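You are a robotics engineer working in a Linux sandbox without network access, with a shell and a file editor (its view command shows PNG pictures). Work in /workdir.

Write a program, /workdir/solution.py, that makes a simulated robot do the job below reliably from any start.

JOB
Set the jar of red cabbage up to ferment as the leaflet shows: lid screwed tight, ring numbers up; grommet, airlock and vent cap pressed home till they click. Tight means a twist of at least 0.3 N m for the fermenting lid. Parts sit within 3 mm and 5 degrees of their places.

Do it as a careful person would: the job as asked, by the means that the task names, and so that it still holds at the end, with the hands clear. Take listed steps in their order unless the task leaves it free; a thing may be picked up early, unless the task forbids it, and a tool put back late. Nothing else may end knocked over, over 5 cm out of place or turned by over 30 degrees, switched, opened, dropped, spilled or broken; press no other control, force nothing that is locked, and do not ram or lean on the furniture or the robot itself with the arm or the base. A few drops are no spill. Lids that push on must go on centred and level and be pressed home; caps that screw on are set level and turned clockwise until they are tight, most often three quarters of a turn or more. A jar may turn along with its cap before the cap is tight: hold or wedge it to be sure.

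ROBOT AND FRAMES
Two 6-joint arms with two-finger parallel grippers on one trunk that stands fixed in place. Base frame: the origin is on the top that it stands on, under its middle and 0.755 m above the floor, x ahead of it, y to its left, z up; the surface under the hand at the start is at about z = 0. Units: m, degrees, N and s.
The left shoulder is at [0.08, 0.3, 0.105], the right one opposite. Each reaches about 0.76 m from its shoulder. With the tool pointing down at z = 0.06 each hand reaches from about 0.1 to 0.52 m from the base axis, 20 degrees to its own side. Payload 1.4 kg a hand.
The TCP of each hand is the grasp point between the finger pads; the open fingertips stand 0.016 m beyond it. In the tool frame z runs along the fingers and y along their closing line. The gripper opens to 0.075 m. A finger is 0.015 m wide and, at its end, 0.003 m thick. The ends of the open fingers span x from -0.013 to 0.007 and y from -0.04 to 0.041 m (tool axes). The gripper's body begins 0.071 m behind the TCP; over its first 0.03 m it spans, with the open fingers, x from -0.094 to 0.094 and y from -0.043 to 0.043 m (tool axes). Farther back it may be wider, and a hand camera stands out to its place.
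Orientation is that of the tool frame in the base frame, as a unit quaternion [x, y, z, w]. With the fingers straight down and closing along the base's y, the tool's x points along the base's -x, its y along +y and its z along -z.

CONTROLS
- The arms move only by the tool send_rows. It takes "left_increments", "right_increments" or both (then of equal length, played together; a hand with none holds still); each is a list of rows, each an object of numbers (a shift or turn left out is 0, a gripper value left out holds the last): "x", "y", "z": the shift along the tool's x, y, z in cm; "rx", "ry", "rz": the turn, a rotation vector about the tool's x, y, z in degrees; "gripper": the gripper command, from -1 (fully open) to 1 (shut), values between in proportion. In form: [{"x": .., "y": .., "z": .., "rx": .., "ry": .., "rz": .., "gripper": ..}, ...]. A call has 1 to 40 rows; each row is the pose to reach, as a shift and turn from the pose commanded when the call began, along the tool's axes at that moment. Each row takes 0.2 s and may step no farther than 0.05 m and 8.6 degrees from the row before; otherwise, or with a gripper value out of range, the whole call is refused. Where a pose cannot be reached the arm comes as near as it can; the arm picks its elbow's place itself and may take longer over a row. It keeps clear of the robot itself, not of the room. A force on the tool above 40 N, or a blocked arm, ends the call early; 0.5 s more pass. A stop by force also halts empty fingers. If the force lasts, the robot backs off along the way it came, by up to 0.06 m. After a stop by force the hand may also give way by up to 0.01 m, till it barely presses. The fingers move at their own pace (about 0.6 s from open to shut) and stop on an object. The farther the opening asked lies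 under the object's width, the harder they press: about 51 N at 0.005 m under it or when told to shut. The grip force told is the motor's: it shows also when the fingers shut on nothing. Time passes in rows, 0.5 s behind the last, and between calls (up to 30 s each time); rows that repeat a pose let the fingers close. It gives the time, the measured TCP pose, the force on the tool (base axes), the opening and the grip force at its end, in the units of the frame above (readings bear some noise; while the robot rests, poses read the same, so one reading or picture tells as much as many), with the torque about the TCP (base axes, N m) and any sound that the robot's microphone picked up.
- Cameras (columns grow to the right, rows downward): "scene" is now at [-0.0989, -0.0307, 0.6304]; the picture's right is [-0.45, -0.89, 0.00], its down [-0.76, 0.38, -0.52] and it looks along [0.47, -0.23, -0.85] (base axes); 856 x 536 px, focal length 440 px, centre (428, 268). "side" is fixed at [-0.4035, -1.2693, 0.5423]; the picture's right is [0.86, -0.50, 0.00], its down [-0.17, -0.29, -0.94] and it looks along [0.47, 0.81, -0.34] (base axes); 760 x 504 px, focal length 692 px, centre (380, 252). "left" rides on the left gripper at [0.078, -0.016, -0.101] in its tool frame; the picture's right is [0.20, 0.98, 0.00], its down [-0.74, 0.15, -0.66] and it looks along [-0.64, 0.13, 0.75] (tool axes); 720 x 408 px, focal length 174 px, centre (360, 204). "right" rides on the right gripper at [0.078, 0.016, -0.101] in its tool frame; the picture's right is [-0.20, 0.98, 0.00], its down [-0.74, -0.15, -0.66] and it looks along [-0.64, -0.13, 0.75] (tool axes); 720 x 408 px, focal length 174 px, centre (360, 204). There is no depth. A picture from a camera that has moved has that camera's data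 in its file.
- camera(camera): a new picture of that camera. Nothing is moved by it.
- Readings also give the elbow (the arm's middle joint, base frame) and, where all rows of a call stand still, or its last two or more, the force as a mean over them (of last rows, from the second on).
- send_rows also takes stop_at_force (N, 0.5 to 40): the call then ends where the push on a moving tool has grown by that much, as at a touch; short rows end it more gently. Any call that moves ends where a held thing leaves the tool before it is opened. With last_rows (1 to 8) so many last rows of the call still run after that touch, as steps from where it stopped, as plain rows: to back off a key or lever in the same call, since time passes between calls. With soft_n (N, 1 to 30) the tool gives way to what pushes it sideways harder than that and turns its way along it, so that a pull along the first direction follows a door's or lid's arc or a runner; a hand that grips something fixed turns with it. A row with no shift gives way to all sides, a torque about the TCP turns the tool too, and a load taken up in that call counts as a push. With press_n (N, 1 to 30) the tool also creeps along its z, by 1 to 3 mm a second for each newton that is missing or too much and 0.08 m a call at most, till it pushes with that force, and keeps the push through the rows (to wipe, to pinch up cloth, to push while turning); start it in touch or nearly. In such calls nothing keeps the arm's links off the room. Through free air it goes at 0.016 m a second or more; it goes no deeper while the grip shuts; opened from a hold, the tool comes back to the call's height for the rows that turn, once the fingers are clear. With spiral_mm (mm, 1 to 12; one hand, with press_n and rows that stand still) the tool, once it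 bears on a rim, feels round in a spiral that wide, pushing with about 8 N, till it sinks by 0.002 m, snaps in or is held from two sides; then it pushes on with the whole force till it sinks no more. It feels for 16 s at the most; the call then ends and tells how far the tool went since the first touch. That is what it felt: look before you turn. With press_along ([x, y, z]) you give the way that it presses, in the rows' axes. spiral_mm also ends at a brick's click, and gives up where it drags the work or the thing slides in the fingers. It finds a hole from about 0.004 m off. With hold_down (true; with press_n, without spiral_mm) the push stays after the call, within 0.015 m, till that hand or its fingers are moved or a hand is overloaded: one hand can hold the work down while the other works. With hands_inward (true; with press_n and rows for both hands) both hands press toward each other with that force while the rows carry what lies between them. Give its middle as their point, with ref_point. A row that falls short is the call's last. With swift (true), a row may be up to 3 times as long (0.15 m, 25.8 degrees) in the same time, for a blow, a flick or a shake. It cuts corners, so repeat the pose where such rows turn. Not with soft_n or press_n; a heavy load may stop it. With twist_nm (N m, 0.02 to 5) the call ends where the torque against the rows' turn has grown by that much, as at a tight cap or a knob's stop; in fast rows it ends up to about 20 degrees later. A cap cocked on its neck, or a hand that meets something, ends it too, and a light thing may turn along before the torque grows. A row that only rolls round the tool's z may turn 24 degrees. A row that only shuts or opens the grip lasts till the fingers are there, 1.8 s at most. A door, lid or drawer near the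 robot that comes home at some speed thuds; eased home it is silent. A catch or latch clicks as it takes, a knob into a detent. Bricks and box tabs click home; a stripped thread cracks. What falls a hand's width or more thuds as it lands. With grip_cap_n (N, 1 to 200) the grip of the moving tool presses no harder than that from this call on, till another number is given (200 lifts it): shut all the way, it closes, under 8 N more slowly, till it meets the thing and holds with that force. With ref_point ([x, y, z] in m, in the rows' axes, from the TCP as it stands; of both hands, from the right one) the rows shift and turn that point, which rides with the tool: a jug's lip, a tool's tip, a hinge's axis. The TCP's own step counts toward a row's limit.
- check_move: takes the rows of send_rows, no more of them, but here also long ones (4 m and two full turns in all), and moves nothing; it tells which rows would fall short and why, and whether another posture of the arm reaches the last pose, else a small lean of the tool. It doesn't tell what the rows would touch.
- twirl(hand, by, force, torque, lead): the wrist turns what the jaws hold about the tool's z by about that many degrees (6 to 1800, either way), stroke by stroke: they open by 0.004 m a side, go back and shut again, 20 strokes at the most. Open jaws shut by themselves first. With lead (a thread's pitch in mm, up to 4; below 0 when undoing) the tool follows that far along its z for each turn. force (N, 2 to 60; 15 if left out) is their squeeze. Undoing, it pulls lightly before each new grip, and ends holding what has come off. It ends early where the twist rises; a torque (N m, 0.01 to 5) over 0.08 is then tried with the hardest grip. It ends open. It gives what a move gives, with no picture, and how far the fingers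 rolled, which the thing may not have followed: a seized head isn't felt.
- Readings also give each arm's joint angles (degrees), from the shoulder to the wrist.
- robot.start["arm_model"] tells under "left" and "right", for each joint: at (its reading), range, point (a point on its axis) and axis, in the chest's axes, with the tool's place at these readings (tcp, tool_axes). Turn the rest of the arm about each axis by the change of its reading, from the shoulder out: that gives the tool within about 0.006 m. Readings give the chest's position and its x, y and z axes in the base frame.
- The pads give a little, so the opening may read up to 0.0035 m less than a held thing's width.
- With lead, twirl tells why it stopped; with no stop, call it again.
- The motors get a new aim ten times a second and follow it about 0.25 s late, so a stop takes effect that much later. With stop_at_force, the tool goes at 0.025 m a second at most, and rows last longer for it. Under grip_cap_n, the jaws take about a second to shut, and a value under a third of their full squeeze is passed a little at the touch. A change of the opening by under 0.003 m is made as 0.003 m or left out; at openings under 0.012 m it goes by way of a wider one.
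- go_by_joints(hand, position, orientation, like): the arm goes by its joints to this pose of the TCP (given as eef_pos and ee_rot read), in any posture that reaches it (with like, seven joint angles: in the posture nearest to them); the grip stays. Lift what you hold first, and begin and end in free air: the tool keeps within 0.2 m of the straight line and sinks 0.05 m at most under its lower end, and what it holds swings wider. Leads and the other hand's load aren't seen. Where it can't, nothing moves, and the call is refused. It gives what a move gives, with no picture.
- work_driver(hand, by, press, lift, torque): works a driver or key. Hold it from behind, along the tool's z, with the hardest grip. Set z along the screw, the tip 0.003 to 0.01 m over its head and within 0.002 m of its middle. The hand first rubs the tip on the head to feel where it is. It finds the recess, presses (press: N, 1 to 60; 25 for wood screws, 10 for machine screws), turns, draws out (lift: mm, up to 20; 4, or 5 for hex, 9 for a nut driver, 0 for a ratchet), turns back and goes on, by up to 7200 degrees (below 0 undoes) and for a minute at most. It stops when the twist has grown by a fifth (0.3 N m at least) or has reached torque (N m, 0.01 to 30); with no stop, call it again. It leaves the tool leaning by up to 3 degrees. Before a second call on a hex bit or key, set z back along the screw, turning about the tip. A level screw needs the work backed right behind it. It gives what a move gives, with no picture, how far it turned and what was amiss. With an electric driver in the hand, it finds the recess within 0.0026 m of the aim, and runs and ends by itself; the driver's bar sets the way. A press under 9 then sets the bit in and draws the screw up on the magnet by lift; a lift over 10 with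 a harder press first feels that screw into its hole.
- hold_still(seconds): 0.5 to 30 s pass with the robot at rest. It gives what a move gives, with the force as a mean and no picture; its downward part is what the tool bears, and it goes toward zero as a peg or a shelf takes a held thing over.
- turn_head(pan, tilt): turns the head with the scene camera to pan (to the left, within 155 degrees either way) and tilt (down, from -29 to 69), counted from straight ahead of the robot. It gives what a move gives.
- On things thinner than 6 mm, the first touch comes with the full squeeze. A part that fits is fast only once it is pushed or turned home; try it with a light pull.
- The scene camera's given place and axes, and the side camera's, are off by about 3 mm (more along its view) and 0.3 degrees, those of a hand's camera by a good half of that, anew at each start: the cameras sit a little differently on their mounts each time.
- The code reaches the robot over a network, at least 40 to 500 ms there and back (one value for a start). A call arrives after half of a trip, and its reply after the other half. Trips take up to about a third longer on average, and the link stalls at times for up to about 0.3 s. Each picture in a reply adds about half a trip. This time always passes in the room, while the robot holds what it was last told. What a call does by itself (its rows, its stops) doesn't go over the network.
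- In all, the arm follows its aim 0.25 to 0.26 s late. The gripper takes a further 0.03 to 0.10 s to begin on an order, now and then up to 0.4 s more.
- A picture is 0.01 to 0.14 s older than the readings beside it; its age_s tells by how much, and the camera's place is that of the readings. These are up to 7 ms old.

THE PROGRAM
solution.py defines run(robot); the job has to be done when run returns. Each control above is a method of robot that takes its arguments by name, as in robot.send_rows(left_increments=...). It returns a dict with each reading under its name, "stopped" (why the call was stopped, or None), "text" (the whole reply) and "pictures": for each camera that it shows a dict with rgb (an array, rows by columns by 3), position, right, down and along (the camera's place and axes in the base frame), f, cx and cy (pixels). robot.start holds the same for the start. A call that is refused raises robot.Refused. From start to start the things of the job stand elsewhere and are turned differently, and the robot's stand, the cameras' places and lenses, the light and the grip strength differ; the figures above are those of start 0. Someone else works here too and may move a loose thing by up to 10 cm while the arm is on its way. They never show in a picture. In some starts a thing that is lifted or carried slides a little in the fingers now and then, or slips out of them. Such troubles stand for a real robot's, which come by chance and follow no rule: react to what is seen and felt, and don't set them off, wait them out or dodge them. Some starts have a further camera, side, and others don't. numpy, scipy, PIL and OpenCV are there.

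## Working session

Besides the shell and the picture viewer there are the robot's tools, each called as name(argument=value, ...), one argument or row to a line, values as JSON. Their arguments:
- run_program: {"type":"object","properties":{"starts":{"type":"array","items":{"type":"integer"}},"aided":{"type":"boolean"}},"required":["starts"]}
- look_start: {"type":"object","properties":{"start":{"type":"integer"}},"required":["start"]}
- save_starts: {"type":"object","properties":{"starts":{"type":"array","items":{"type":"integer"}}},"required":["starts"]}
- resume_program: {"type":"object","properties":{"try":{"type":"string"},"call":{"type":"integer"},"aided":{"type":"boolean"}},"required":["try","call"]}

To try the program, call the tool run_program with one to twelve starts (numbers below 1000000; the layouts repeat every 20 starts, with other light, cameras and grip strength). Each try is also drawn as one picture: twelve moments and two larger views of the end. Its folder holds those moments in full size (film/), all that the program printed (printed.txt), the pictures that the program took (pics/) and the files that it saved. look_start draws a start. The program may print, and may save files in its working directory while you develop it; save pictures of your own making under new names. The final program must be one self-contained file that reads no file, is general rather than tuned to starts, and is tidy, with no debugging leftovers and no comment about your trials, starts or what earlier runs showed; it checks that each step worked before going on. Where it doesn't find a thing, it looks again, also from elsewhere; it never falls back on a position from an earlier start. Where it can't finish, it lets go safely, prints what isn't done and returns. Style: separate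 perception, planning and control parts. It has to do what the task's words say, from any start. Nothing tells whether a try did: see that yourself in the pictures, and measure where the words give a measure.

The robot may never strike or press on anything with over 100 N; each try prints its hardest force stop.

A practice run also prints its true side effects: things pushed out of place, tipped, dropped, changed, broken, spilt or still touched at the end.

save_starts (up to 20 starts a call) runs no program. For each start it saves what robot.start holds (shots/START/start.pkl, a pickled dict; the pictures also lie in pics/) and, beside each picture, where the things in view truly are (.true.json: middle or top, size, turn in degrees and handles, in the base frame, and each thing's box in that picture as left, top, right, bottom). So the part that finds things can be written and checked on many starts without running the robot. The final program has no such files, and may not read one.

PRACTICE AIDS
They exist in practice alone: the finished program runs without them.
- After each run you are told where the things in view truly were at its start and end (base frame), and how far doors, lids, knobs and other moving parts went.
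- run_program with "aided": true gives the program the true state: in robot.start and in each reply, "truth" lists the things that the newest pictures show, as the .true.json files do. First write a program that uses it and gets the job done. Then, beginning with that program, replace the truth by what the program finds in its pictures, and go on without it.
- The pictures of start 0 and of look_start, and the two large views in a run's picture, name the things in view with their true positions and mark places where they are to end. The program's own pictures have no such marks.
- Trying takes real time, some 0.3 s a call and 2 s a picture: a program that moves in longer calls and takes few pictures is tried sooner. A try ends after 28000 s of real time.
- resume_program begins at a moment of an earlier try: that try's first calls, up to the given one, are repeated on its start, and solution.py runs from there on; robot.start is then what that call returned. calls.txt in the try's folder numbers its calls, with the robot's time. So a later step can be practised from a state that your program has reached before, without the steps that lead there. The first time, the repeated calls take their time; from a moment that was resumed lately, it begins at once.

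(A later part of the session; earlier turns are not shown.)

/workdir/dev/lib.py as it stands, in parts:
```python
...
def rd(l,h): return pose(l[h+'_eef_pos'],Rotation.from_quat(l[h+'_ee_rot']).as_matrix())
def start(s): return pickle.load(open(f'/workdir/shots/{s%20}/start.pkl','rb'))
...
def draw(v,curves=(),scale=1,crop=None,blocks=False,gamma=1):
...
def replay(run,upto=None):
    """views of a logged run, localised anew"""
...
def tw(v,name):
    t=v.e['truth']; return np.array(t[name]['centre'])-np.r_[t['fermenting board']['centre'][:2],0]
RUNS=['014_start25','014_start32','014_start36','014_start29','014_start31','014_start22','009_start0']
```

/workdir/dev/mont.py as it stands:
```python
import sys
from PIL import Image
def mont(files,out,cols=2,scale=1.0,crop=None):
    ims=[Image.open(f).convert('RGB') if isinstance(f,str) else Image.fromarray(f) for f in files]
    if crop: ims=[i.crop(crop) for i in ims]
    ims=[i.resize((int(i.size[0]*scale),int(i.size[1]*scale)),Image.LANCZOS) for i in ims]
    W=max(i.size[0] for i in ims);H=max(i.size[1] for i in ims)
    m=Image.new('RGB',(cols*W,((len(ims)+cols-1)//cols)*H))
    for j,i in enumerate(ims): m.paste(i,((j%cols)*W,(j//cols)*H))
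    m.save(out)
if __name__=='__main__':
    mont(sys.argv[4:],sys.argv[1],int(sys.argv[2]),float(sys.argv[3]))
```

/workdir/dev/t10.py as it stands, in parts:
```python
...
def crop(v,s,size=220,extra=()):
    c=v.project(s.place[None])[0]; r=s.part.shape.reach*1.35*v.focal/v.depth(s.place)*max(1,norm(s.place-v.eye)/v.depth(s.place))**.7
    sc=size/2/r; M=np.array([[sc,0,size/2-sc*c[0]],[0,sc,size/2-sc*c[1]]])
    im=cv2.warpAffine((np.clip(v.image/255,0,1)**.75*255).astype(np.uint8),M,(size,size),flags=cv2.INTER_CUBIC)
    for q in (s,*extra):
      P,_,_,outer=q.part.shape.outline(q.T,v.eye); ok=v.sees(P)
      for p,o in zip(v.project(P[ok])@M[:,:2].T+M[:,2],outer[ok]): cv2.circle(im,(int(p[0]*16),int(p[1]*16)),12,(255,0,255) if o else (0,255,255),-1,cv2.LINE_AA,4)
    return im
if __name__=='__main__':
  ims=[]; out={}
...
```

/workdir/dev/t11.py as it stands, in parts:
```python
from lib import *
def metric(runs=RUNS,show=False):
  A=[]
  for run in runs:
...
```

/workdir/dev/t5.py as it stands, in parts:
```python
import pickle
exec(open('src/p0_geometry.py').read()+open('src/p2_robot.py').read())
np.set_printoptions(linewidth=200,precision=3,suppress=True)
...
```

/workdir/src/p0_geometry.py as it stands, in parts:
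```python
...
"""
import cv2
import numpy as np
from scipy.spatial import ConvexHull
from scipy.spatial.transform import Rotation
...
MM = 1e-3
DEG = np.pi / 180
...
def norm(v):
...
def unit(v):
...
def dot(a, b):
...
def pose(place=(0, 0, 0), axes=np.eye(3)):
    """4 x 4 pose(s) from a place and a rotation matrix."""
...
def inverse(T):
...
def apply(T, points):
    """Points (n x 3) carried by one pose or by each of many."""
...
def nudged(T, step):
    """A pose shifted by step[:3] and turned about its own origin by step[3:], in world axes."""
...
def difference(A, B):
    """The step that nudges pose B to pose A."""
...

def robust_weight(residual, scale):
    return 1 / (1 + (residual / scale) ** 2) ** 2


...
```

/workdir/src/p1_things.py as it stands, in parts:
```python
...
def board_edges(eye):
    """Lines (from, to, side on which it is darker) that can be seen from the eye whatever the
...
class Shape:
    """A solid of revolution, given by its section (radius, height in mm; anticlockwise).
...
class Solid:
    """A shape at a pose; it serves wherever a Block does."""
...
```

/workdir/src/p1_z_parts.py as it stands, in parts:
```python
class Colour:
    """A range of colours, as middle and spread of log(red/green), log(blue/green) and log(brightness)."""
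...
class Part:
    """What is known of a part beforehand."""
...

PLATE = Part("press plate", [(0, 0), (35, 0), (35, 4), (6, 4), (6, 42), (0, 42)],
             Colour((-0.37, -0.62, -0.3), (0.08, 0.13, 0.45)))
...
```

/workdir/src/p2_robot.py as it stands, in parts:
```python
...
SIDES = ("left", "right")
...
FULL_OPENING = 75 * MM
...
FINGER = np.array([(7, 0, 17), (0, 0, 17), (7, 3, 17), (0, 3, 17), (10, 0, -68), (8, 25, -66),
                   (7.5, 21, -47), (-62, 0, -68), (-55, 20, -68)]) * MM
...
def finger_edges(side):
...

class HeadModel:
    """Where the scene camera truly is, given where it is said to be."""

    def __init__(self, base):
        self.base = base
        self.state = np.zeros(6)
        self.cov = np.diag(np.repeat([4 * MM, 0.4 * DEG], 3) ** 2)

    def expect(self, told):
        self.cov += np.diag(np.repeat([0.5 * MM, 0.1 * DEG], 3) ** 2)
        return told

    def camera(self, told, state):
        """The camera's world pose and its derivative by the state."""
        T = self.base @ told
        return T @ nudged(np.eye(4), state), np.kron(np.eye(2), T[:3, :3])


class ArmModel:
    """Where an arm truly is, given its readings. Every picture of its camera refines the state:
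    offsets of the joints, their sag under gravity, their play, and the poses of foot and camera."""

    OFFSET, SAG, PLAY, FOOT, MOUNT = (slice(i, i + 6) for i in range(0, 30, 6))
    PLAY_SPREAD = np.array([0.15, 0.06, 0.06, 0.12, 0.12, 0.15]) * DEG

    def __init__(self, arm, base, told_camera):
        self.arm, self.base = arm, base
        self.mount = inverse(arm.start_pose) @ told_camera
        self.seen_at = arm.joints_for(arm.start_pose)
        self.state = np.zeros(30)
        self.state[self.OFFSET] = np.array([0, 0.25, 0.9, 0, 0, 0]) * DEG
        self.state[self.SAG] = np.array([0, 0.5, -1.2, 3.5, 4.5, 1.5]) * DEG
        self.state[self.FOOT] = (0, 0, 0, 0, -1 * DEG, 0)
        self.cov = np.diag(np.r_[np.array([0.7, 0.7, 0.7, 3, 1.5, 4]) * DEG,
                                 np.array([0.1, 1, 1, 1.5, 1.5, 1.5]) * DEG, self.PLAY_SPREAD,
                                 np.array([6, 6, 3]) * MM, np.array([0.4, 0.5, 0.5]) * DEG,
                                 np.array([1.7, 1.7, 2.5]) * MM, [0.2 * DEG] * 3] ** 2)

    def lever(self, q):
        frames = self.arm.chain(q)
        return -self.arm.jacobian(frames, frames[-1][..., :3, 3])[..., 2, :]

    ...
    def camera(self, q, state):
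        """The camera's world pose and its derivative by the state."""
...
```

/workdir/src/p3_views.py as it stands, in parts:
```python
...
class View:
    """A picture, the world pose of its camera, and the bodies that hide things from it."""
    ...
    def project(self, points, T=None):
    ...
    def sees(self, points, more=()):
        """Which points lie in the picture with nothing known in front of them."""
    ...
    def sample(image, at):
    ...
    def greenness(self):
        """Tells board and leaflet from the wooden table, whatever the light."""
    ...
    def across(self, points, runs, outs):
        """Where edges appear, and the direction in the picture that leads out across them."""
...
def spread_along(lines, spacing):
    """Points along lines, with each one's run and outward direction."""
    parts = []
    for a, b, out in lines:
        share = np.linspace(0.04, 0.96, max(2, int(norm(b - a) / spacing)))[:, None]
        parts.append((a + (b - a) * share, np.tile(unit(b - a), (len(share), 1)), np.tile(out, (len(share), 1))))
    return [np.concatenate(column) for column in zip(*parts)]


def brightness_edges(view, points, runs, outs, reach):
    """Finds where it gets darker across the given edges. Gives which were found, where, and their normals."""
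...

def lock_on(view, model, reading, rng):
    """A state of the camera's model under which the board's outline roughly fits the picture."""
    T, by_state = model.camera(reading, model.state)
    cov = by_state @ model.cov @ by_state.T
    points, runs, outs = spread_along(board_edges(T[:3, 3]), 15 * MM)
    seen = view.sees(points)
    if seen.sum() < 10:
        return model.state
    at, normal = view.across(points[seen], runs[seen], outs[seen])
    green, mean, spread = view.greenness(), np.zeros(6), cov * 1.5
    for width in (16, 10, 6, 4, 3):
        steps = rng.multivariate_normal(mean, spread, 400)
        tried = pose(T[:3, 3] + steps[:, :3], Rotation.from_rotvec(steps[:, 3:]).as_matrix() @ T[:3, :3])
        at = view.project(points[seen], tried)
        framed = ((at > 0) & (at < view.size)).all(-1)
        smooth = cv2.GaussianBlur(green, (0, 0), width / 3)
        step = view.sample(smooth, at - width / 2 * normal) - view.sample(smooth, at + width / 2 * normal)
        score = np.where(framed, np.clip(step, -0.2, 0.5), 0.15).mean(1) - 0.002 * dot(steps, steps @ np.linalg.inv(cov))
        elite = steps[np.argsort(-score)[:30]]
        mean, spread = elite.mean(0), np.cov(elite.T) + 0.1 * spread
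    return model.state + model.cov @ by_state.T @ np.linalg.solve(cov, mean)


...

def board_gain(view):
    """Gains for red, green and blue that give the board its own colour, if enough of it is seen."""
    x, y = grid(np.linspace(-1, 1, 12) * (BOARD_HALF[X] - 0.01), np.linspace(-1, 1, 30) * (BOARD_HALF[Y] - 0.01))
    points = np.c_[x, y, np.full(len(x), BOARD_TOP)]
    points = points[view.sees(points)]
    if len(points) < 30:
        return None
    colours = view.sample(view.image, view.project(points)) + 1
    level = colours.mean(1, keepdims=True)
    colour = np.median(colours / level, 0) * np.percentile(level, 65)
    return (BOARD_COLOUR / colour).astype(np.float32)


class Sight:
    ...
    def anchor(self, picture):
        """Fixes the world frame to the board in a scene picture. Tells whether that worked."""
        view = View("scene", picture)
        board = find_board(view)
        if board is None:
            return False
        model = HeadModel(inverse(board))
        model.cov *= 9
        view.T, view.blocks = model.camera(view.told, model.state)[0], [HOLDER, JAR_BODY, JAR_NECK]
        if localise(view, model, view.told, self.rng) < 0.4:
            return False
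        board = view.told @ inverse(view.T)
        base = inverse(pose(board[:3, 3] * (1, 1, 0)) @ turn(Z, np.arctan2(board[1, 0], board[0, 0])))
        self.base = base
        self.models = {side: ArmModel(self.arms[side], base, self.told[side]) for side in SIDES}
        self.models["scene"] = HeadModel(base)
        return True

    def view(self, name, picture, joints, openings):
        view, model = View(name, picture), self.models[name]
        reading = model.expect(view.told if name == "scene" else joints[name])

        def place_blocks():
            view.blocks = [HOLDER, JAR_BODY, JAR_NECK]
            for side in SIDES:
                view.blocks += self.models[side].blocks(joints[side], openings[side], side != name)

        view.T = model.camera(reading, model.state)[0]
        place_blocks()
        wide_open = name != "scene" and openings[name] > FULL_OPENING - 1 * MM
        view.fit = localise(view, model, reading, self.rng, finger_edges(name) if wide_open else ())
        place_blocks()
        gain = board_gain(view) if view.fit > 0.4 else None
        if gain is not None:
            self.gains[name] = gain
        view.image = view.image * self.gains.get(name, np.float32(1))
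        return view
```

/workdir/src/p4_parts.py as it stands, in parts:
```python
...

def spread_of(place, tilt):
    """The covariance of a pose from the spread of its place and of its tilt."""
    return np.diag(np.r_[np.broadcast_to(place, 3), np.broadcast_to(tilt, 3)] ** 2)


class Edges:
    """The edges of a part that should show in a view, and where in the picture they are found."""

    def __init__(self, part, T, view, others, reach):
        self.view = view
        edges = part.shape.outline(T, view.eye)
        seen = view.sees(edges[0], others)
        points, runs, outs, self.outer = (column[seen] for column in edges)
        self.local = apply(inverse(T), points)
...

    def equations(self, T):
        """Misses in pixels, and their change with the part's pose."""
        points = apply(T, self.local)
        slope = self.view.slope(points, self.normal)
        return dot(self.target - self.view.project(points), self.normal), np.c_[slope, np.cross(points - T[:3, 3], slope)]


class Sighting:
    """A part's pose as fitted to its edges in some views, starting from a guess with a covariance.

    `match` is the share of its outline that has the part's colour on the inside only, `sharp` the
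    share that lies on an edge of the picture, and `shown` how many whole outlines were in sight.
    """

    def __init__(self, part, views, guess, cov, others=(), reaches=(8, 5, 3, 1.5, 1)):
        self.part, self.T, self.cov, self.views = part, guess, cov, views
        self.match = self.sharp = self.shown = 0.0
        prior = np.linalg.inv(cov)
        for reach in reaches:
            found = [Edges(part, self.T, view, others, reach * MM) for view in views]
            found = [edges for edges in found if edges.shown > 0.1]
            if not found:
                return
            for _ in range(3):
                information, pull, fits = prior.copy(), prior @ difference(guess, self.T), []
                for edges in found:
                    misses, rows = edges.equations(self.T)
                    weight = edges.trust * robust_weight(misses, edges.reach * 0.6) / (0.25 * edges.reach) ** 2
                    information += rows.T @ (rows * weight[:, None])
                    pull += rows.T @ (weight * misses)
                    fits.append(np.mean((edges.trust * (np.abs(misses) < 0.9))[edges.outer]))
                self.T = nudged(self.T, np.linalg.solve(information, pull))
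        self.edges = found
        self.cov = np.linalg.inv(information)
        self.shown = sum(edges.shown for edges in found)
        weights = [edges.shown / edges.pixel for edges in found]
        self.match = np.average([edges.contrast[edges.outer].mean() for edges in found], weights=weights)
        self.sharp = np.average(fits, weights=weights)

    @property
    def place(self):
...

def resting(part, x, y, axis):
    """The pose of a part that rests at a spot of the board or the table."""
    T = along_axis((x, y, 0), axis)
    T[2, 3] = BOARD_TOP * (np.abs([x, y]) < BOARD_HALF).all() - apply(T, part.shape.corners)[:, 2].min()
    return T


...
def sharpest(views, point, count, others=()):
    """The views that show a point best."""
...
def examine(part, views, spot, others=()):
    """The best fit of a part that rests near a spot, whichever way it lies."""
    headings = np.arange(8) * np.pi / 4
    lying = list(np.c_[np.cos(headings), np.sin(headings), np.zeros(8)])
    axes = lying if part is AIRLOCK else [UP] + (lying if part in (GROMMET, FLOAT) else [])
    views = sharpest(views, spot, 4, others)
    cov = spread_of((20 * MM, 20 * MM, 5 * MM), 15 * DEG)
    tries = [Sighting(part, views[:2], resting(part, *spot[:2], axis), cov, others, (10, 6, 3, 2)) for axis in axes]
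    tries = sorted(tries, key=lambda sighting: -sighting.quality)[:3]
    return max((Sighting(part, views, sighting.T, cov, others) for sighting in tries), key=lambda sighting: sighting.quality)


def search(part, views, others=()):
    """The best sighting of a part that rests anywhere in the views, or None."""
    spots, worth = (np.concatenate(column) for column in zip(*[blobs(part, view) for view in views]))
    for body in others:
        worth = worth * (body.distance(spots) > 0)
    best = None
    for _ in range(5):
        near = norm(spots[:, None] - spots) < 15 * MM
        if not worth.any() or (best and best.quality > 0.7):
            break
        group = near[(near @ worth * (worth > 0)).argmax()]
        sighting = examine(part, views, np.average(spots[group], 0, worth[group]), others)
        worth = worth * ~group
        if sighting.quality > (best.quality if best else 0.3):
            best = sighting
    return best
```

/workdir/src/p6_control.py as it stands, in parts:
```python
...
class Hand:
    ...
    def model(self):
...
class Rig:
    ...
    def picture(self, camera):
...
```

```bash
cd /workdir && python3 - <<'E'
s=open('src/p2_robot.py').read()
a=s.index('class HeadModel:'); b=s.index('    def camera(self, told, state):')
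s=s[:a]+'''class CameraModel:
    """An uncertain state that turns a reading into a camera's true pose."""

    def __init__(self, state, spread):
        self.state, self.first_cov = state, np.diag(np.square(spread))
        self.cov = self.first_cov.copy()

    def predict(self, reading):
        """The camera's world pose and its covariance."""
        T, by_state = self.camera(reading, self.state)
        return T, by_state @ self.cov @ by_state.T

    def learn(self, reading, measured, information, pull):
        """Takes in what a picture tells, as normal equations for a step from the measured pose.
        A surprise makes the model less sure of what it knew before."""
        for doubt in (0.001, 0.02, 0.2, 1.0):
            state, prior = self.state, np.linalg.inv(self.cov + doubt * self.first_cov)
            for _ in range(3):
                T, by_state = self.camera(reading, state)
                total = prior + by_state.T @ information @ by_state
                state = state + np.linalg.solve(total, by_state.T @ (pull + information @ difference(measured, T))
                                                + prior @ (self.state - state))
            if (state - self.state) @ prior @ (state - self.state) < 12:
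                break
        self.state, self.cov = state, np.linalg.inv(total)


class HeadModel(CameraModel):
    """Where the scene camera truly is, given where it is said to be."""

    def __init__(self, base):
        super().__init__(np.zeros(6), np.repeat([4 * MM, 0.4 * DEG], 3))
        self.base = base

    def expect(self, told):
        self.cov += 0.02 * self.first_cov
        return told

'''+s[b:]
s=s.replace('class ArmModel:','class ArmModel(CameraModel):')
a=s.index('        self.state = np.zeros(30)'); b=s.index('    def lever(self, q):')
s=s[:a]+'''        state = np.zeros(30)
        state[self.OFFSET] = np.array([0, 0.25, 0.9, 0, 0, 0]) * DEG
        state[self.SAG] = np.array([0, 0.5, -1.2, 3.5, 4.5, 1.5]) * DEG
        state[self.FOOT] = (0, 0, 0, 0, -1 * DEG, 0)
        super().__init__(state, np.r_[np.array([0.7, 0.7, 0.7, 3, 1.5, 4]) * DEG,
                                      np.array([0.1, 1, 1, 1.5, 1.5, 1.5]) * DEG, self.PLAY_SPREAD,
                                      np.array([6, 6, 3]) * MM, np.array([0.4, 0.5, 0.5]) * DEG,
                                      np.array([1.7, 1.7, 2.5]) * MM, [0.2 * DEG] * 3])

'''+s[b:]
open('src/p2_robot.py','w').write(s)

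s=open('src/p3_views.py').read()
a=s.index('def lock_on('); b=s.index('def board_gain(')
s=s[:a]+'''def lock_on(view, cov, rng):
    """A pose near the view's own under which the board's outline roughly fits the picture."""
    points, runs, outs, _ = spread_along(board_edges(view.eye), 15 * MM)
    seen = view.sees(points)
    if seen.sum() < 10:
        return view.T
    normal = view.across(points[seen], runs[seen], outs[seen])[1]
    green, mean, spread = view.greenness(), np.zeros(6), cov * 1.5
    for width in (16, 10, 6, 4, 3):
        steps = rng.multivariate_normal(mean, spread, 400)
        tried = pose(view.eye + steps[:, :3], Rotation.from_rotvec(steps[:, 3:]).as_matrix() @ view.T[:3, :3])
        at = view.project(points[seen], tried)
        framed = ((at > 0) & (at < view.size)).all(-1)
        smooth = cv2.GaussianBlur(green, (0, 0), width / 3)
        step = view.sample(smooth, at - width / 2 * normal) - view.sample(smooth, at + width / 2 * normal)
        score = np.where(framed, np.clip(step, -0.2, 0.5), 0.15).mean(1) - 0.002 * dot(steps, steps @ np.linalg.inv(cov))
        elite = steps[np.argsort(-score)[:30]]
        mean, spread = elite.mean(0), np.cov(elite.T) + 0.1 * spread
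    return nudged(view.T, mean)


def fit_lines(view, lines_from, spacing, guess, cov, reaches):
    """Moves the view to where known lines fall on edges of its picture. Gives the share of them
    that fit and the normal equations for a further step."""
    prior = np.linalg.inv(cov)
    for reach in reaches:
        edges = spread_along(lines_from(view.eye), spacing)
        seen = view.sees(edges[0])
        if seen.sum() < 15:
            return 0.0, None, None
        points, runs, outs, line = (column[seen] for column in edges)
        found, target, normal = brightness_edges(view, points, runs, outs, reach)
        variance = 0.6 ** 2 + 0.25 ** 2 * np.bincount(line)[line]
        for again in (True, True, True, False):
            misses = dot(target - view.project(points), normal)
            slope = view.slope(points, normal)
            rows = -np.c_[slope, np.cross(points - view.eye, slope)]
            weight = found * robust_weight(misses, 0.45 * reach) / variance
            information, pull = rows.T @ (rows * weight[:, None]), rows.T @ (weight * misses)
            if again:
                view.T = nudged(view.T, np.linalg.solve(information + prior, pull + prior @ difference(guess, view.T)))
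    return np.mean(found & (np.abs(misses) < 0.7)), information, pull


def localise(view, model, reading, rng):
    """Sets the view's pose from the fixed edges in it and teaches the camera's model what they show."""
    guess, cov = model.predict(reading)
    doubt = np.sqrt(np.diag(cov))
    view.T, cov = guess, cov + spread_of(2 * MM, 0.3 * DEG)
    if (doubt[3:].max() + doubt[:3].max() / 0.3) * view.focal > 4:
        view.T = lock_on(view, cov, rng)
    view.fit, information, pull = fit_lines(view, board_edges, 8 * MM, guess, cov, (6, 4, 3, 2))
    if view.fit > 0.5:
        model.learn(reading, view.T, information, pull)
    view.T, view.cov = model.predict(reading)
    view.cov = 2 * view.cov + spread_of(0.4 * MM, 0.08 * DEG)


'''+s[b:]
s=s.replace('''    """Points along lines, with each one's run and outward direction."""
    parts = []
    for a, b, out in lines:
        share = np.linspace(0.04, 0.96, max(2, int(norm(b - a) / spacing)))[:, None]
        parts.append((a + (b - a) * share, np.tile(unit(b - a), (len(share), 1)), np.tile(out, (len(share), 1))))
''','''    """Points along lines, with each one's run, outward direction and the number of its line."""
    parts = []
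    for number, (a, b, out) in enumerate(lines):
        count = max(2, int(norm(b - a) / spacing))
        parts.append((a + (b - a) * np.linspace(0.04, 0.96, count)[:, None], np.tile(unit(b - a), (count, 1)),
                      np.tile(out, (count, 1)), np.full(count, number)))
''')
s=s.replace('''        if localise(view, model, view.told, self.rng) < 0.4:
            return False''','''        localise(view, model, view.told, self.rng)
        if view.fit < 0.5:
            return False''')
s=s.replace('''        wide_open = name != "scene" and openings[name] > FULL_OPENING - 1 * MM
        view.fit = localise(view, model, reading, self.rng, finger_edges(name) if wide_open else ())
''','''        localise(view, model, reading, self.rng)
''')
open('src/p3_views.py','w').write(s)
s=open('src/p4_parts.py').read()
a=s.index('def spread_of('); b=s.index('class Edges:')
f=s[a:b]; open('src/p4_parts.py','w').write(s[:a]+s[b:])
g=open('src/p0_geometry.py').read().replace('def robust_weight(',f+'def robust_weight('); open('src/p0_geometry.py','w').write(g)
E
time python3 dev/t11.py 2>&1 | grep -v -e Warn -e nanmean
```

```text
014_start25 [0.7 nan 2.6 nan 0.9 nan nan nan nan nan nan 0.7 0.8 1.  nan 0.6 0.9 1.  0.3 0.4 0.2 0.4 nan nan nan 0.4 nan nan]
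014_start32 [0.7 nan nan nan nan nan nan nan 1.7 nan nan 0.6 0.9 1.3 nan nan 0.1 nan 1.6 1.5 nan 1.9 nan nan nan nan nan nan]
014_start36 [0.7 nan 0.3 nan nan 0.9 1.2 nan nan nan nan 0.6 0.5 0.6 nan nan 0.7 nan 0.4 0.4 nan nan nan nan 0.5 0.4 0.4]
014_start29 [0.5 nan nan nan 0.9 0.9 nan nan 1.7 nan nan 0.5 0.7 1.5 nan nan 0.5 0.9 1.7 2.1 0.4 0.4 nan 1.8 nan nan nan nan]
014_start31 [0.8 nan nan nan 0.7 nan nan nan nan nan nan 0.8 0.9 0.8 nan nan 0.7 0.6 nan nan nan nan nan nan nan nan]
014_start22 [0.4 nan 0.5 nan nan nan nan nan nan nan nan 0.7 nan nan nan nan nan nan 0.4 0.4 1.3 2.3 nan 0.7 nan 1.  1.  1. ]
009_start0 [1.1 nan nan nan 1.1 1.9 nan nan nan nan nan 0.7 1.2 nan nan 0.5 nan nan 0.2 0.7 0.6 1.  nan nan nan nan nan nan]
[[0.88 1.74 1.05 1.16 0.75  nan 1.5 ]
 [0.71 1.07 0.51 1.23 0.74 0.41 0.63]
 [0.31 1.88 0.46 0.89  nan 1.22 0.84]
 [1.01 1.88 0.67 2.07 0.87 2.25 1.19]
 [0.92 0.86 0.86 0.92 0.91 0.89 0.84]] [  nan 0.756   nan 1.419 0.886]
real	0m11.473s
user	0m15.142s
sys	0m0.220s
```

```bash
cd /workdir && python3 - <<'E'
s=open('src/p4_parts.py').read()
a=s.index('    def equations(self, T):'); b=s.index('def resting(')
s=s[:a]+'''    def equations(self, T):
        """Misses in pixels, and their change with the part's pose and with the camera's."""
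        points = apply(T, self.local)
        slope = self.view.slope(points, self.normal)
        rows = np.c_[slope, np.cross(points - T[:3, 3], slope), -slope, np.cross(slope, points - self.view.eye)]
        return dot(self.target - self.view.project(points), self.normal), rows


class Sighting:
    """Where a part is taken to be, and how well pictures bear that out.

    `match` is the share of its outline that has the part's colour on the inside only, `sharp` the
    share that lies on an edge of the picture, and `shown` how many whole outlines were in sight.
    """

    def __init__(self, part, T, cov):
        self.part, self.T, self.cov = part, T, cov
        self.match = self.sharp = self.shown = 0.0

    @property
    def place(self):
        return self.T[:3, 3]

    @property
    def axis(self):
        return self.T[:3, 2]

    @property
    def solid(self):
        return Solid(self.part.shape, self.T)

    @property
    def quality(self):
        return (self.match + self.sharp) / 2 * min(1.0, 0.5 + self.shown / 2)

    def judge(self, found):
        self.edges = found
        if found:
            weights = [edges.shown / edges.pixel for edges in found]
            fits = [edges.trust * (np.abs(edges.equations(self.T)[0]) < 0.9) for edges in found]
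            self.shown = sum(edges.shown for edges in found)
            self.match = np.average([edges.contrast[edges.outer].mean() for edges in found], weights=weights)
            self.sharp = np.average([fit[edges.outer].mean() for fit, edges in zip(fits, found)], weights=weights)


def fit_parts(guesses, views, others=(), reaches=(8, 5, 3, 1.5, 1)):
    """Fits the poses of parts, and of the cameras too, to the parts' edges in the views.
    Gives the parts where they lie for the first view."""
    sightings = [Sighting(guess.part, guess.T, guess.cov) for guess in guesses]
    cameras = [copy.copy(view) for view in views]
    unknowns, firsts = sightings + cameras, list(guesses) + list(views)
    prior = block_diag(*[np.linalg.inv(first.cov) for first in firsts])
    for reach in reaches:
        found = []
        for i, sighting in enumerate(sightings):
            rest = [other.solid for other in sightings if other is not sighting] + list(others)
            for j, camera in enumerate(cameras, len(sightings)):
                edges = Edges(sighting.part, sighting.T, camera, rest, reach * MM)
                if edges.shown > 0.08:
                    found.append((sighting, edges, np.r_[6 * i:6 * i + 6, 6 * j:6 * j + 6]))
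        for _ in range(3):
            information = prior.copy()
            pull = prior @ np.concatenate([difference(first.T, now.T) for first, now in zip(firsts, unknowns)])
            for sighting, edges, index in found:
                misses, rows = edges.equations(sighting.T)
                weight = edges.trust * robust_weight(misses, 0.6 * edges.reach) / (0.4 * edges.reach) ** 2
                information[np.ix_(index, index)] += rows.T @ (rows * weight[:, None])
                pull[index] += rows.T @ (weight * misses)
            for unknown, step in zip(unknowns, np.linalg.solve(information, pull).reshape(-1, 6)):
                unknown.T = nudged(unknown.T, step)
    cov = np.linalg.inv(information)
    for i, sighting in enumerate(sightings):
        sighting.judge([edges for owner, edges, _ in found if owner is sighting])
        sighting.cov = cov[6 * i:6 * i + 6, 6 * i:6 * i + 6]
        sighting.world_T = sighting.T
        sighting.T = views[0].T @ inverse(cameras[0].T) @ sighting.T
    return sightings


'''+s[b:]
a=s.index('    tries = [Sighting(part, views[:2]'); b=s.index('def search(')
s=s[:a]+'''    tries = [fit_parts([Sighting(part, resting(part, *spot[:2], axis), cov)], views[:2], others, (10, 6, 3, 2))[0]
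             for axis in axes]
    tries = sorted(tries, key=lambda sighting: -sighting.quality)[:3]
    tries = [fit_parts([Sighting(part, sighting.T, cov)], views, others)[0] for sighting in tries]
    return max(tries, key=lambda sighting: sighting.quality)


'''+s[b:]
open('src/p4_parts.py','w').write(s)
g=open('src/p0_geometry.py').read().replace('import cv2\nimport numpy as np\n','import copy\n\nimport cv2\nimport numpy as np\nfrom scipy.linalg import block_diag\n'); open('src/p0_geometry.py','w').write(g)
E
cat > dev/calsec.py <<'E'
from lib import *
from t10 import crop
def section_rows(shape,e,T):
    """d miss / d section vertices"""
    P=apply(T,e.local); sl=e.view.slope(P,e.normal)@T[:3,:3]; rad=unit(e.local*(1,1,0)); g=np.c_[dot(sl,rad),sl[:,2]]
    flat=np.c_[norm(e.local[:,:2]),e.local[:,2]][:,None]-shape.section; sides=np.roll(shape.section,-1,0)-shape.section
    sh=np.clip(dot(flat,sides)/dot(sides,sides),0,1); k=norm(flat-sh[...,None]*sides).argmin(1); n=len(shape.section); i=np.arange(len(k))
    R=np.zeros((len(k),n,2)); R[i,k]+=g*(1-sh[i,k])[:,None]; R[i,(k+1)%n]+=g*sh[i,k][:,None]
    return R.reshape(len(k),-1)
def calibrate(part,sets,rounds=4,sd=1.0,out=None):
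    """sets: list of [guess Sighting, views, others]"""
    sec=part.shape.section+(0,part.shape.height/2); sec0=sec.copy(); n=len(sec); H0=part.shape.height
    for it in range(rounds):
        H=np.zeros((2*n,2*n)); g=np.zeros(2*n); S=[]
        for st in sets:
            s=fit_parts([st[0]],st[1],st[2],(4,2.5,1.5,1))[0]; S.append(s)
            if not s.shown: continue
            m=len(s.edges); A=np.zeros((2*n+6+6*m,)*2); b=np.zeros(len(A)); A[2*n:,2*n:]=block_diag(np.linalg.inv(st[0].cov),*[np.linalg.inv(e.view.cov) for e in s.edges])
            for j,e in enumerate(s.edges):
                r,rows=e.equations(s.world_T); rows=np.c_[section_rows(part.shape,e,s.world_T),rows]; ix=np.r_[:2*n+6,2*n+6+6*j:2*n+12+6*j]
                w=e.trust*robust_weight(r,.6*e.reach)/(.4*e.reach)**2; A[np.ix_(ix,ix)]+=rows.T@(rows*w[:,None]); b[ix[:2*n]]+=(rows.T@(w*r))[:2*n]
            H+=A[:2*n,:2*n]-A[:2*n,2*n:]@np.linalg.solve(A[2*n:,2*n:],A[2*n:,:2*n]); g+=b[:2*n]
        pr=np.full((n,2),1/(sd*MM)**2); pr[sec0[:,0]==0,0]=1e14; pr[(sec0[:,1]<1e-6)|(sec0[:,1]>H0-1e-6),1]=1e14
        P=np.diag(pr.ravel())
        for i in range(n):
            for k in(0,1):
                j=(i+1)%n
                if abs(sec0[i,k]-sec0[j,k])<1e-6: v=np.zeros(2*n); v[2*i+k]=1; v[2*j+k]=-1; P+=np.outer(v,v)/(.03*MM)**2
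        sec=sec+np.linalg.solve(H+P,g+P@(sec0-sec).ravel()).reshape(n,2); part.shape=Shape(np.round(np.maximum(sec,0)/MM,3))
    print(part.name,[tuple(x) for x in (sec/MM).round(1).tolist()],'\n   sd',[tuple(x) for x in (np.sqrt(np.diag(np.linalg.inv(H+P))).reshape(n,2)/MM).round(1).tolist()],'q',np.round([s.sharp for s in S],2))
    return S
if __name__=='__main__':
  D={run:replay(run) for run in RUNS}; ims=[]
  for p in PARTS:
    sets=[]
    for run,(S,V) in D.items():
        own=[v for v in V if v.tag==p.name]
        if not own: continue
        t=own[-1].e['truth'][p.name]; c=tw(own[-1],p.name)
        vs=[v for v in V if p.name in v.e['truth'] and norm(tw(v,p.name)-c)<.001 and v.e['truth'][p.name]['yaw']==t['yaw']]
        if run.endswith('25') and p is AIRLOCK: vs=own
        vs=sharpest(vs,c,5)
        if t['tilt']<1: g=Sighting(p,pose(c),spread_of((.001,.001,.0004),.003))
        else: g=Sighting(p,pose(c,examine(p,vs,c).T[:3,:3]),spread_of(.001,.1))
        sets.append([g,vs,()])
    Ss=calibrate(p,sets)
    for s in Ss[:6]: s.T=s.world_T; ims.append(crop(s.edges[0].view,s,290))
    ims+=[np.zeros((290,290,3),np.uint8)]*(6-len(Ss[:6]))
  mont(ims[:24],'v/a.png',6); mont(ims[24:],'v/b.png',6)
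E
time python3 dev/calsec.py
```

```text
press plate [(0.0, 0.0), (35.1, 0.0), (35.2, 2.6), (6.2, 2.6), (6.2, 42.0), (-0.0, 42.0)] 
   sd [(0.0, 0.0), (0.1, 0.0), (0.0, 0.1), (0.0, 0.1), (0.0, 0.0), (0.0, 0.0)] q [0.89 0.91 0.92 0.9  0.98 0.8  0.98]
stoneware weight [(7.1, 0.0), (32.9, 0.0), (33.0, 12.5), (12.9, 12.5), (12.9, 31.0), (7.1, 31.0)] 
   sd [(0.1, 0.0), (0.0, 0.0), (0.0, 0.1), (0.0, 0.1), (0.0, 0.0), (0.1, 0.0)] q [0.94 0.87 0.94 0.93 0.89 0.94 0.89]
fermenting lid [(7.2, 16.3), (41.5, 16.3), (41.5, 0.0), (44.8, 0.0), (44.9, 19.0), (21.5, 19.0), (21.5, 37.7), (15.8, 37.7), (15.8, 49.0), (7.2, 49.0)] 
   sd [(0.1, 0.6), (0.7, 0.6), (0.7, 0.0), (0.1, 0.0), (0.0, 0.1), (0.1, 0.1), (0.0, 0.1), (0.0, 0.1), (0.0, 0.0), (0.1, 0.0)] q [0.95 0.93 0.96 0.95 0.95 0.94 0.93]
day counter ring [(16.6, 0.0), (25.9, 0.0), (25.9, 10.0), (16.5, 10.0)] 
   sd [(0.0, 0.0), (0.0, 0.0), (0.0, 0.0), (0.0, 0.0)] q [0.91 0.88 0.93 0.87 0.93 0.88 0.89]
grommet [(4.6, 0.0), (5.8, 0.0), (5.8, 9.5), (11.6, 9.5), (11.6, 17.0), (4.6, 17.0)] 
   sd [(0.1, 0.0), (0.1, 0.0), (0.1, 0.1), (0.0, 0.1), (0.0, 0.0), (0.0, 0.0)] q [0.73 0.52 0.88 0.97 0.9  0.97 0.89]
airlock [(0.0, -0.0), (2.3, -0.0), (3.9, 2.7), (3.9, 14.8), (8.2, 14.8), (8.2, 19.4), (15.0, 26.2), (15.0, 77.0), (14.6, 77.0), (14.6, 30.0), (0.0, 30.0)] 
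   sd [(0.0, 0.0), (0.2, 0.0), (0.1, 0.4), (0.1, 0.1), (0.1, 0.1), (0.1, 0.3), (0.1, 0.2), (0.1, 0.0), (0.2, 0.0), (0.2, 0.7), (0.0, 0.7)] q [0.84 0.62 0.81 0.9  0.9  0.82 0.91]
airlock float [(0.0, 26.0), (8.9, 26.0), (8.9, -0.0), (9.9, 0.0), (9.9, 28.0), (0.0, 28.0)] 
   sd [(0.0, 0.7), (0.3, 0.7), (0.3, 0.0), (0.0, 0.0), (0.0, 0.0), (0.0, 0.0)] q [0.91 0.87 1.   0.85 0.91 0.97]
vent cap [(0.0, 8.0), (16.5, 8.0), (16.5, 0.0), (19.0, 0.0), (19.2, 11.0), (0.0, 11.0)] 
   sd [(0.0, 0.7), (0.7, 0.7), (0.7, 0.0), (0.0, 0.0), (0.0, 0.0), (0.0, 0.0)] q [0.8  0.88 0.96 0.83 0.8  0.97 0.98]
real	0m26.618s
user	0m29.628s
sys	0m0.844s
```

View /workdir/v/a.png

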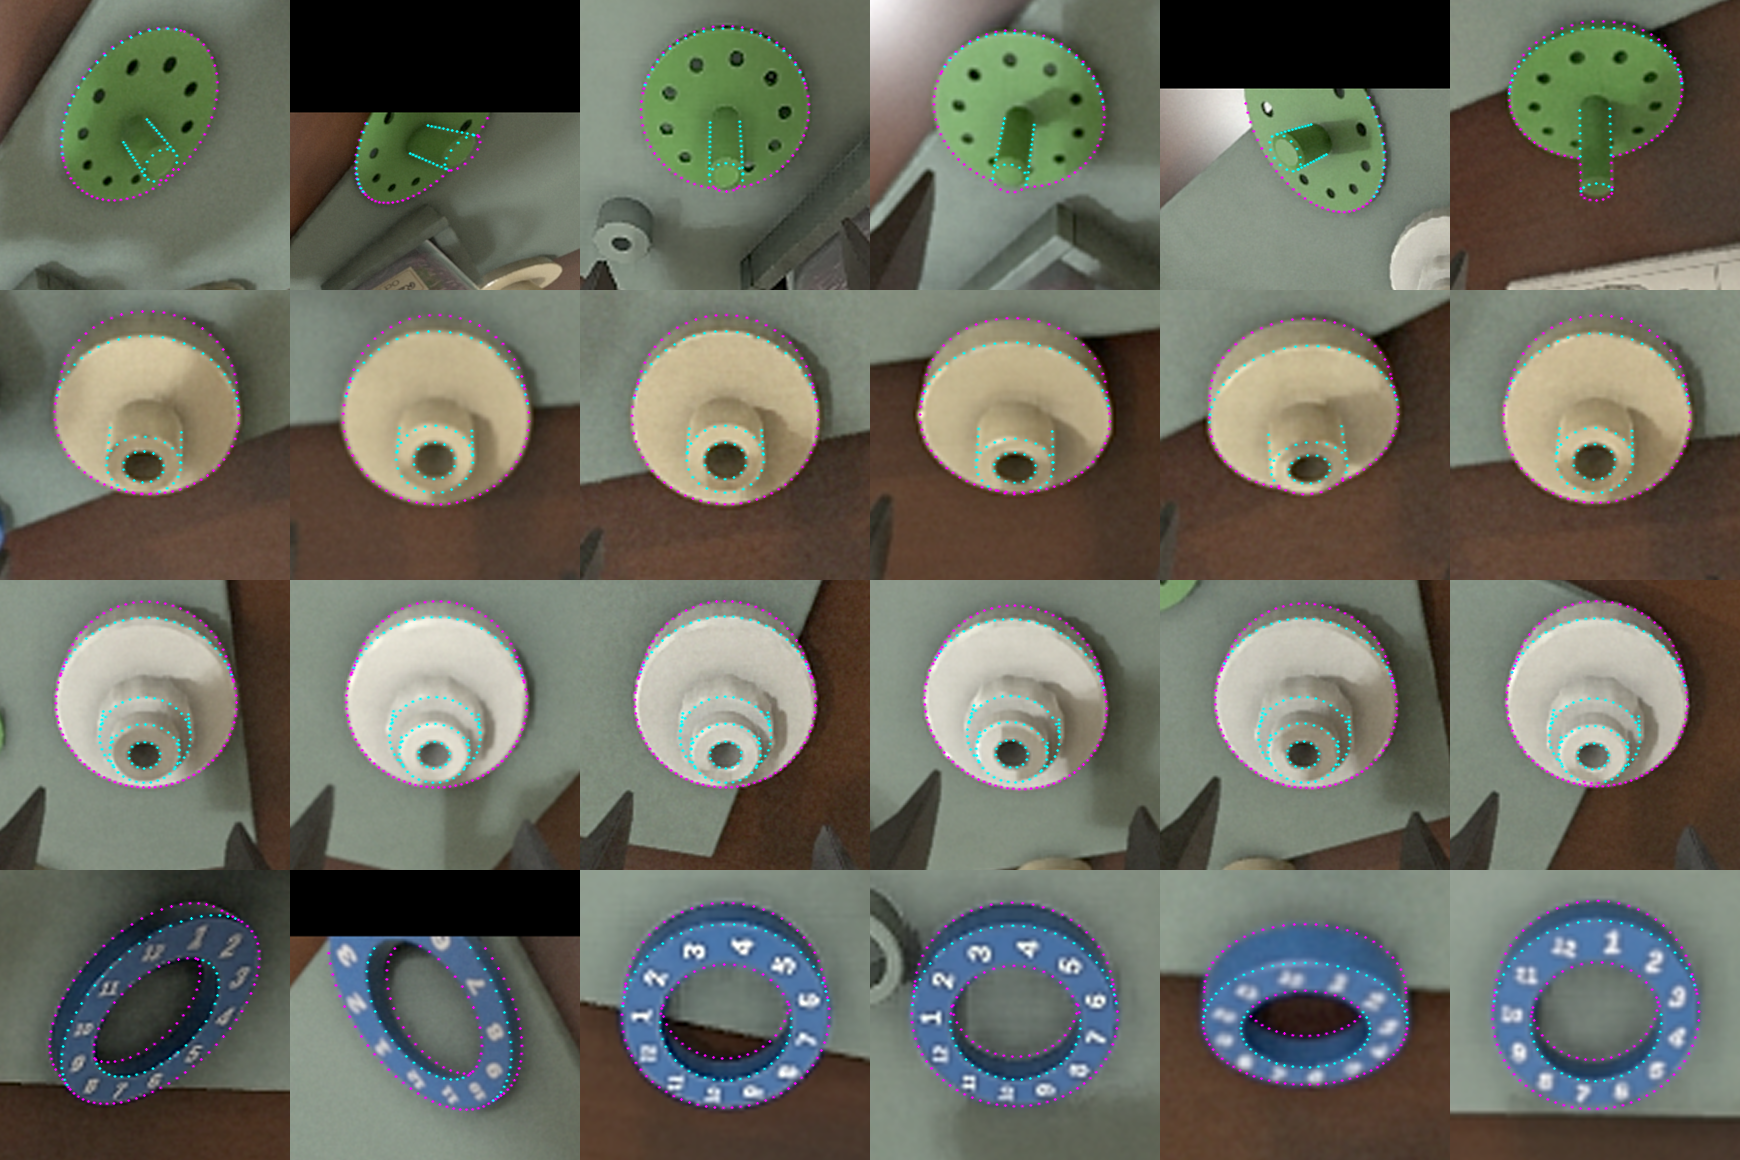

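View /workdir/v/b.png

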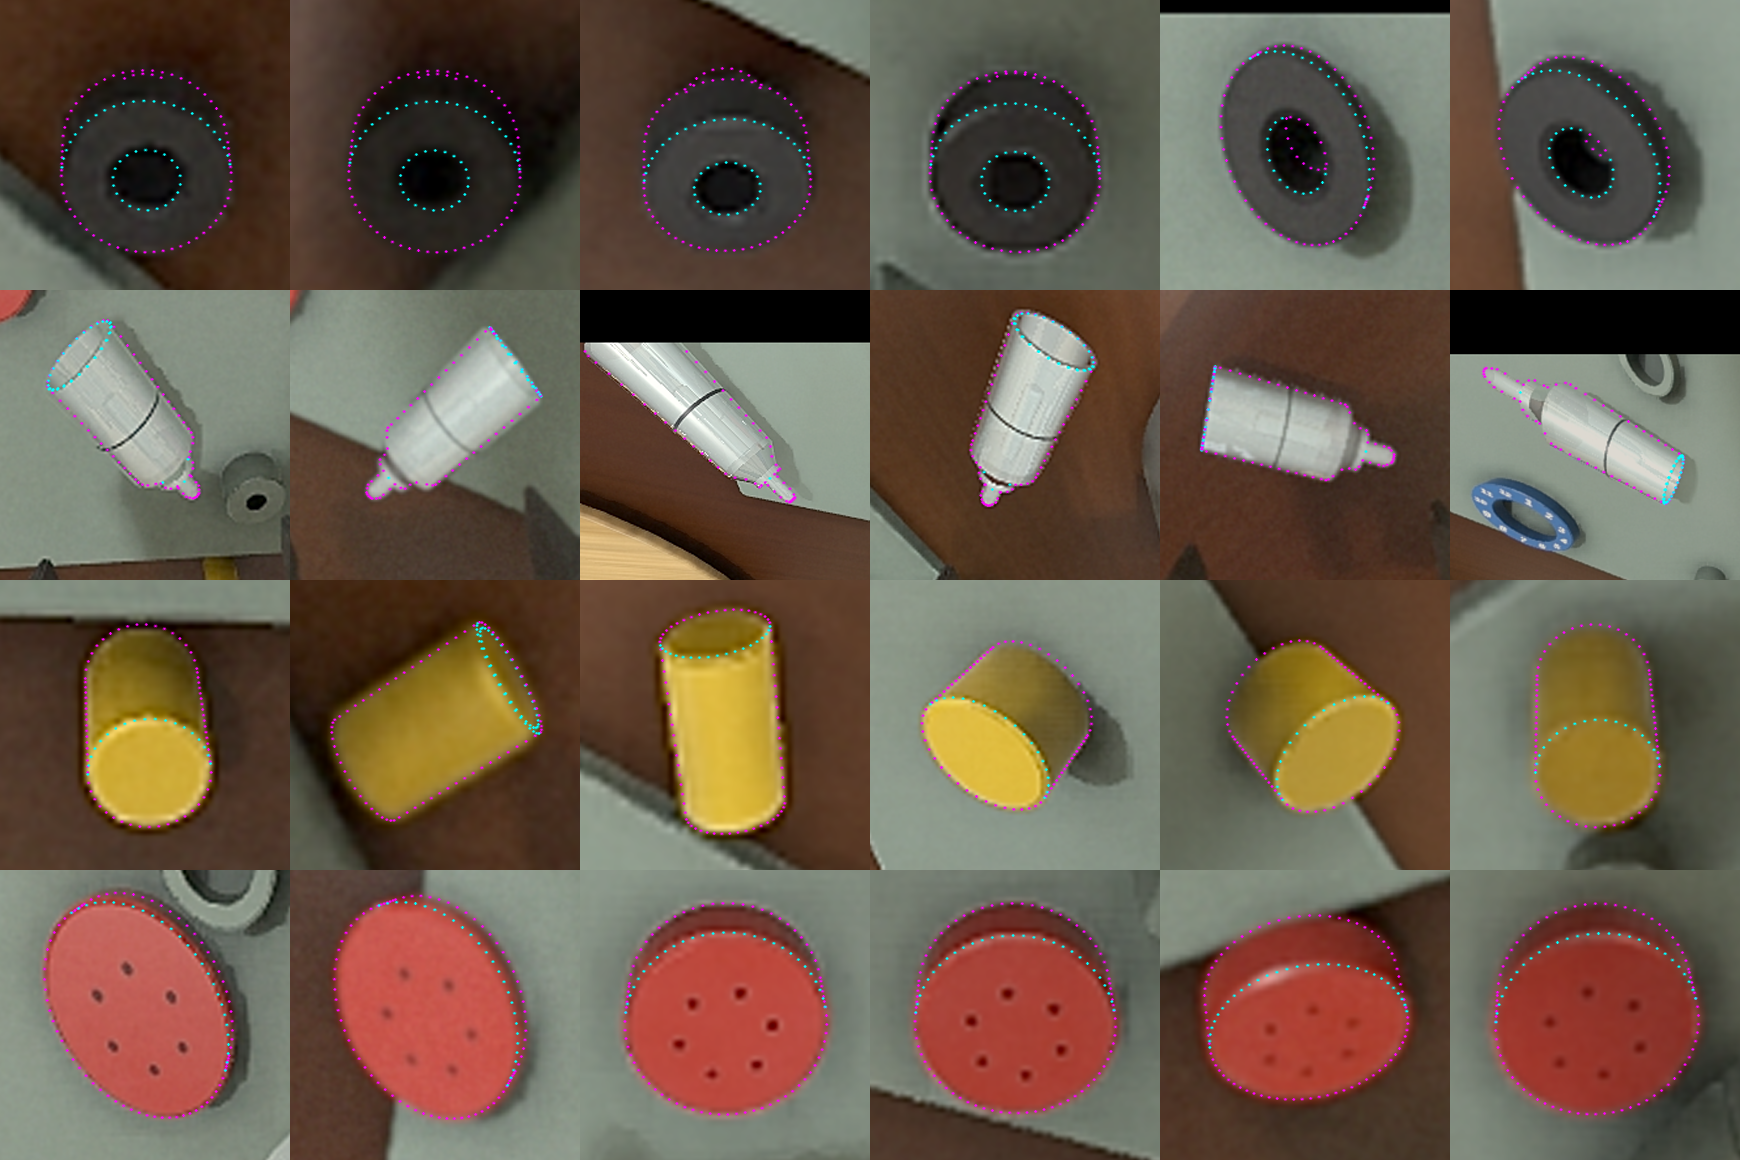

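```bash
cd /workdir && python3 - <<'E'
s=open('src/p1_z_parts.py').read()
a=s.index('PLATE = Part(')
s=s[:a]+'''PLATE = Part("press plate", [(0, 0), (35.1, 0), (35.1, 2.6), (6.2, 2.6), (6.2, 42), (0, 42)],
             Colour((-0.37, -0.62, -0.3), (0.08, 0.13, 0.45)))
WEIGHT = Part("stoneware weight", [(7.1, 0), (33, 0), (33, 12.5), (12.9, 12.5), (12.9, 31), (7.1, 31)],
              Colour((0.09, -0.28, 0.0), (0.05, 0.05, 0.35)))
LID = Part("fermenting lid", [(7.2, 16), (41.5, 16), (41.5, 0), (44.9, 0), (44.9, 19), (21.5, 19), (21.5, 37.7),
                              (15.8, 37.7), (15.8, 49), (7.2, 49)],
           Colour((0.02, -0.11, 0.2), (0.035, 0.05, 0.35)))
RING = Part("day counter ring", [(16.55, 0), (25.9, 0), (25.9, 10), (16.55, 10)],
            Colour((-0.35, 0.3, -0.4), (0.14, 0.12, 0.6)))
GROMMET = Part("grommet", [(4.6, 0), (6.2, 0), (6.2, 9.5), (11.6, 9.5), (11.6, 17), (4.6, 17)],
               Colour((0.04, -0.08, -1.5), (0.07, 0.07, 0.4)))
AIRLOCK = Part("airlock", [(0, 0), (2.3, 0), (3.9, 2.7), (3.9, 14.8), (8.2, 14.8), (8.2, 19.4), (15, 26.2), (15, 77),
                           (14, 77), (14, 30), (0, 30)],
               Colour((-0.04, -0.05, 0.35), (0.035, 0.035, 0.25)))
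FLOAT = Part("airlock float", [(0, 26.5), (8.7, 26.5), (8.7, 0), (9.9, 0), (9.9, 28), (0, 28)],
             Colour((0.23, -1.15, -0.2), (0.08, 0.25, 0.55)))
CAP = Part("vent cap", [(0, 8), (16.5, 8), (16.5, 0), (19.1, 0), (19.1, 11), (0, 11)],
           Colour((0.98, -0.18, -0.45), (0.17, 0.07, 0.45)))
PARTS = (PLATE, WEIGHT, LID, RING, GROMMET, AIRLOCK, FLOAT, CAP)
'''
open('src/p1_z_parts.py','w').write(s)
E
cat > dev/calfin.py <<'E'
from lib import *
# mean picture of the fingers over all starts, in the left camera's convention (right mirrored)
ims=[];V=[]
for s in range(20):
    st=start(s)
    for h in SIDES:
        v=View(h,st['pictures'][h]); v.T=inverse(rd(st,h))@v.told; V.append(v)
print([round(v.focal,1) for v in V]); print(np.array([v.T[:3,3] for v in V[:6]])*1e3)
for v in (V[0],V[1],V[8],V[9]):
    cur=[]
    for sg in(-1,1):
        F=FINGER*(1,sg,1)+(0,sg*.0375,0)
        for (i,j),c in (((1,7),(255,0,0)),((2,6),(0,255,0)),((0,4),(0,0,255)),((6,5),(255,255,0))): cur.append((F[i]+(F[j]-F[i])*np.linspace(0,1,18)[:,None],c))
    ims.append(draw(v,cur,2.8,crop=(200,150,520,310),gamma=.6))
mont(ims,'v/a.png',2)
E
python3 dev/calfin.py
```

```text
[173.8, 173.8, 173.8, 173.8, 173.8, 173.8, 173.8, 173.8, 173.8, 173.8, 173.8, 173.8, 173.8, 173.8, 173.8, 173.8, 173.8, 173.8, 173.8, 173.8, 173.8, 173.8, 173.8, 173.8, 173.8, 173.8, 173.8, 173.8, 173.8, 173.8, 173.8, 173.8, 173.8, 173.8, 173.8, 173.8, 173.8, 173.8, 173.8, 173.8]
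[[  77.109  -16.509 -101.142]
 [  78.759   15.955 -101.059]
 [  77.544  -15.959 -101.258]
 [  79.262   15.557 -100.968]
 [  77.411  -15.911 -101.06 ]
 [  77.224   15.612 -100.856]]
```

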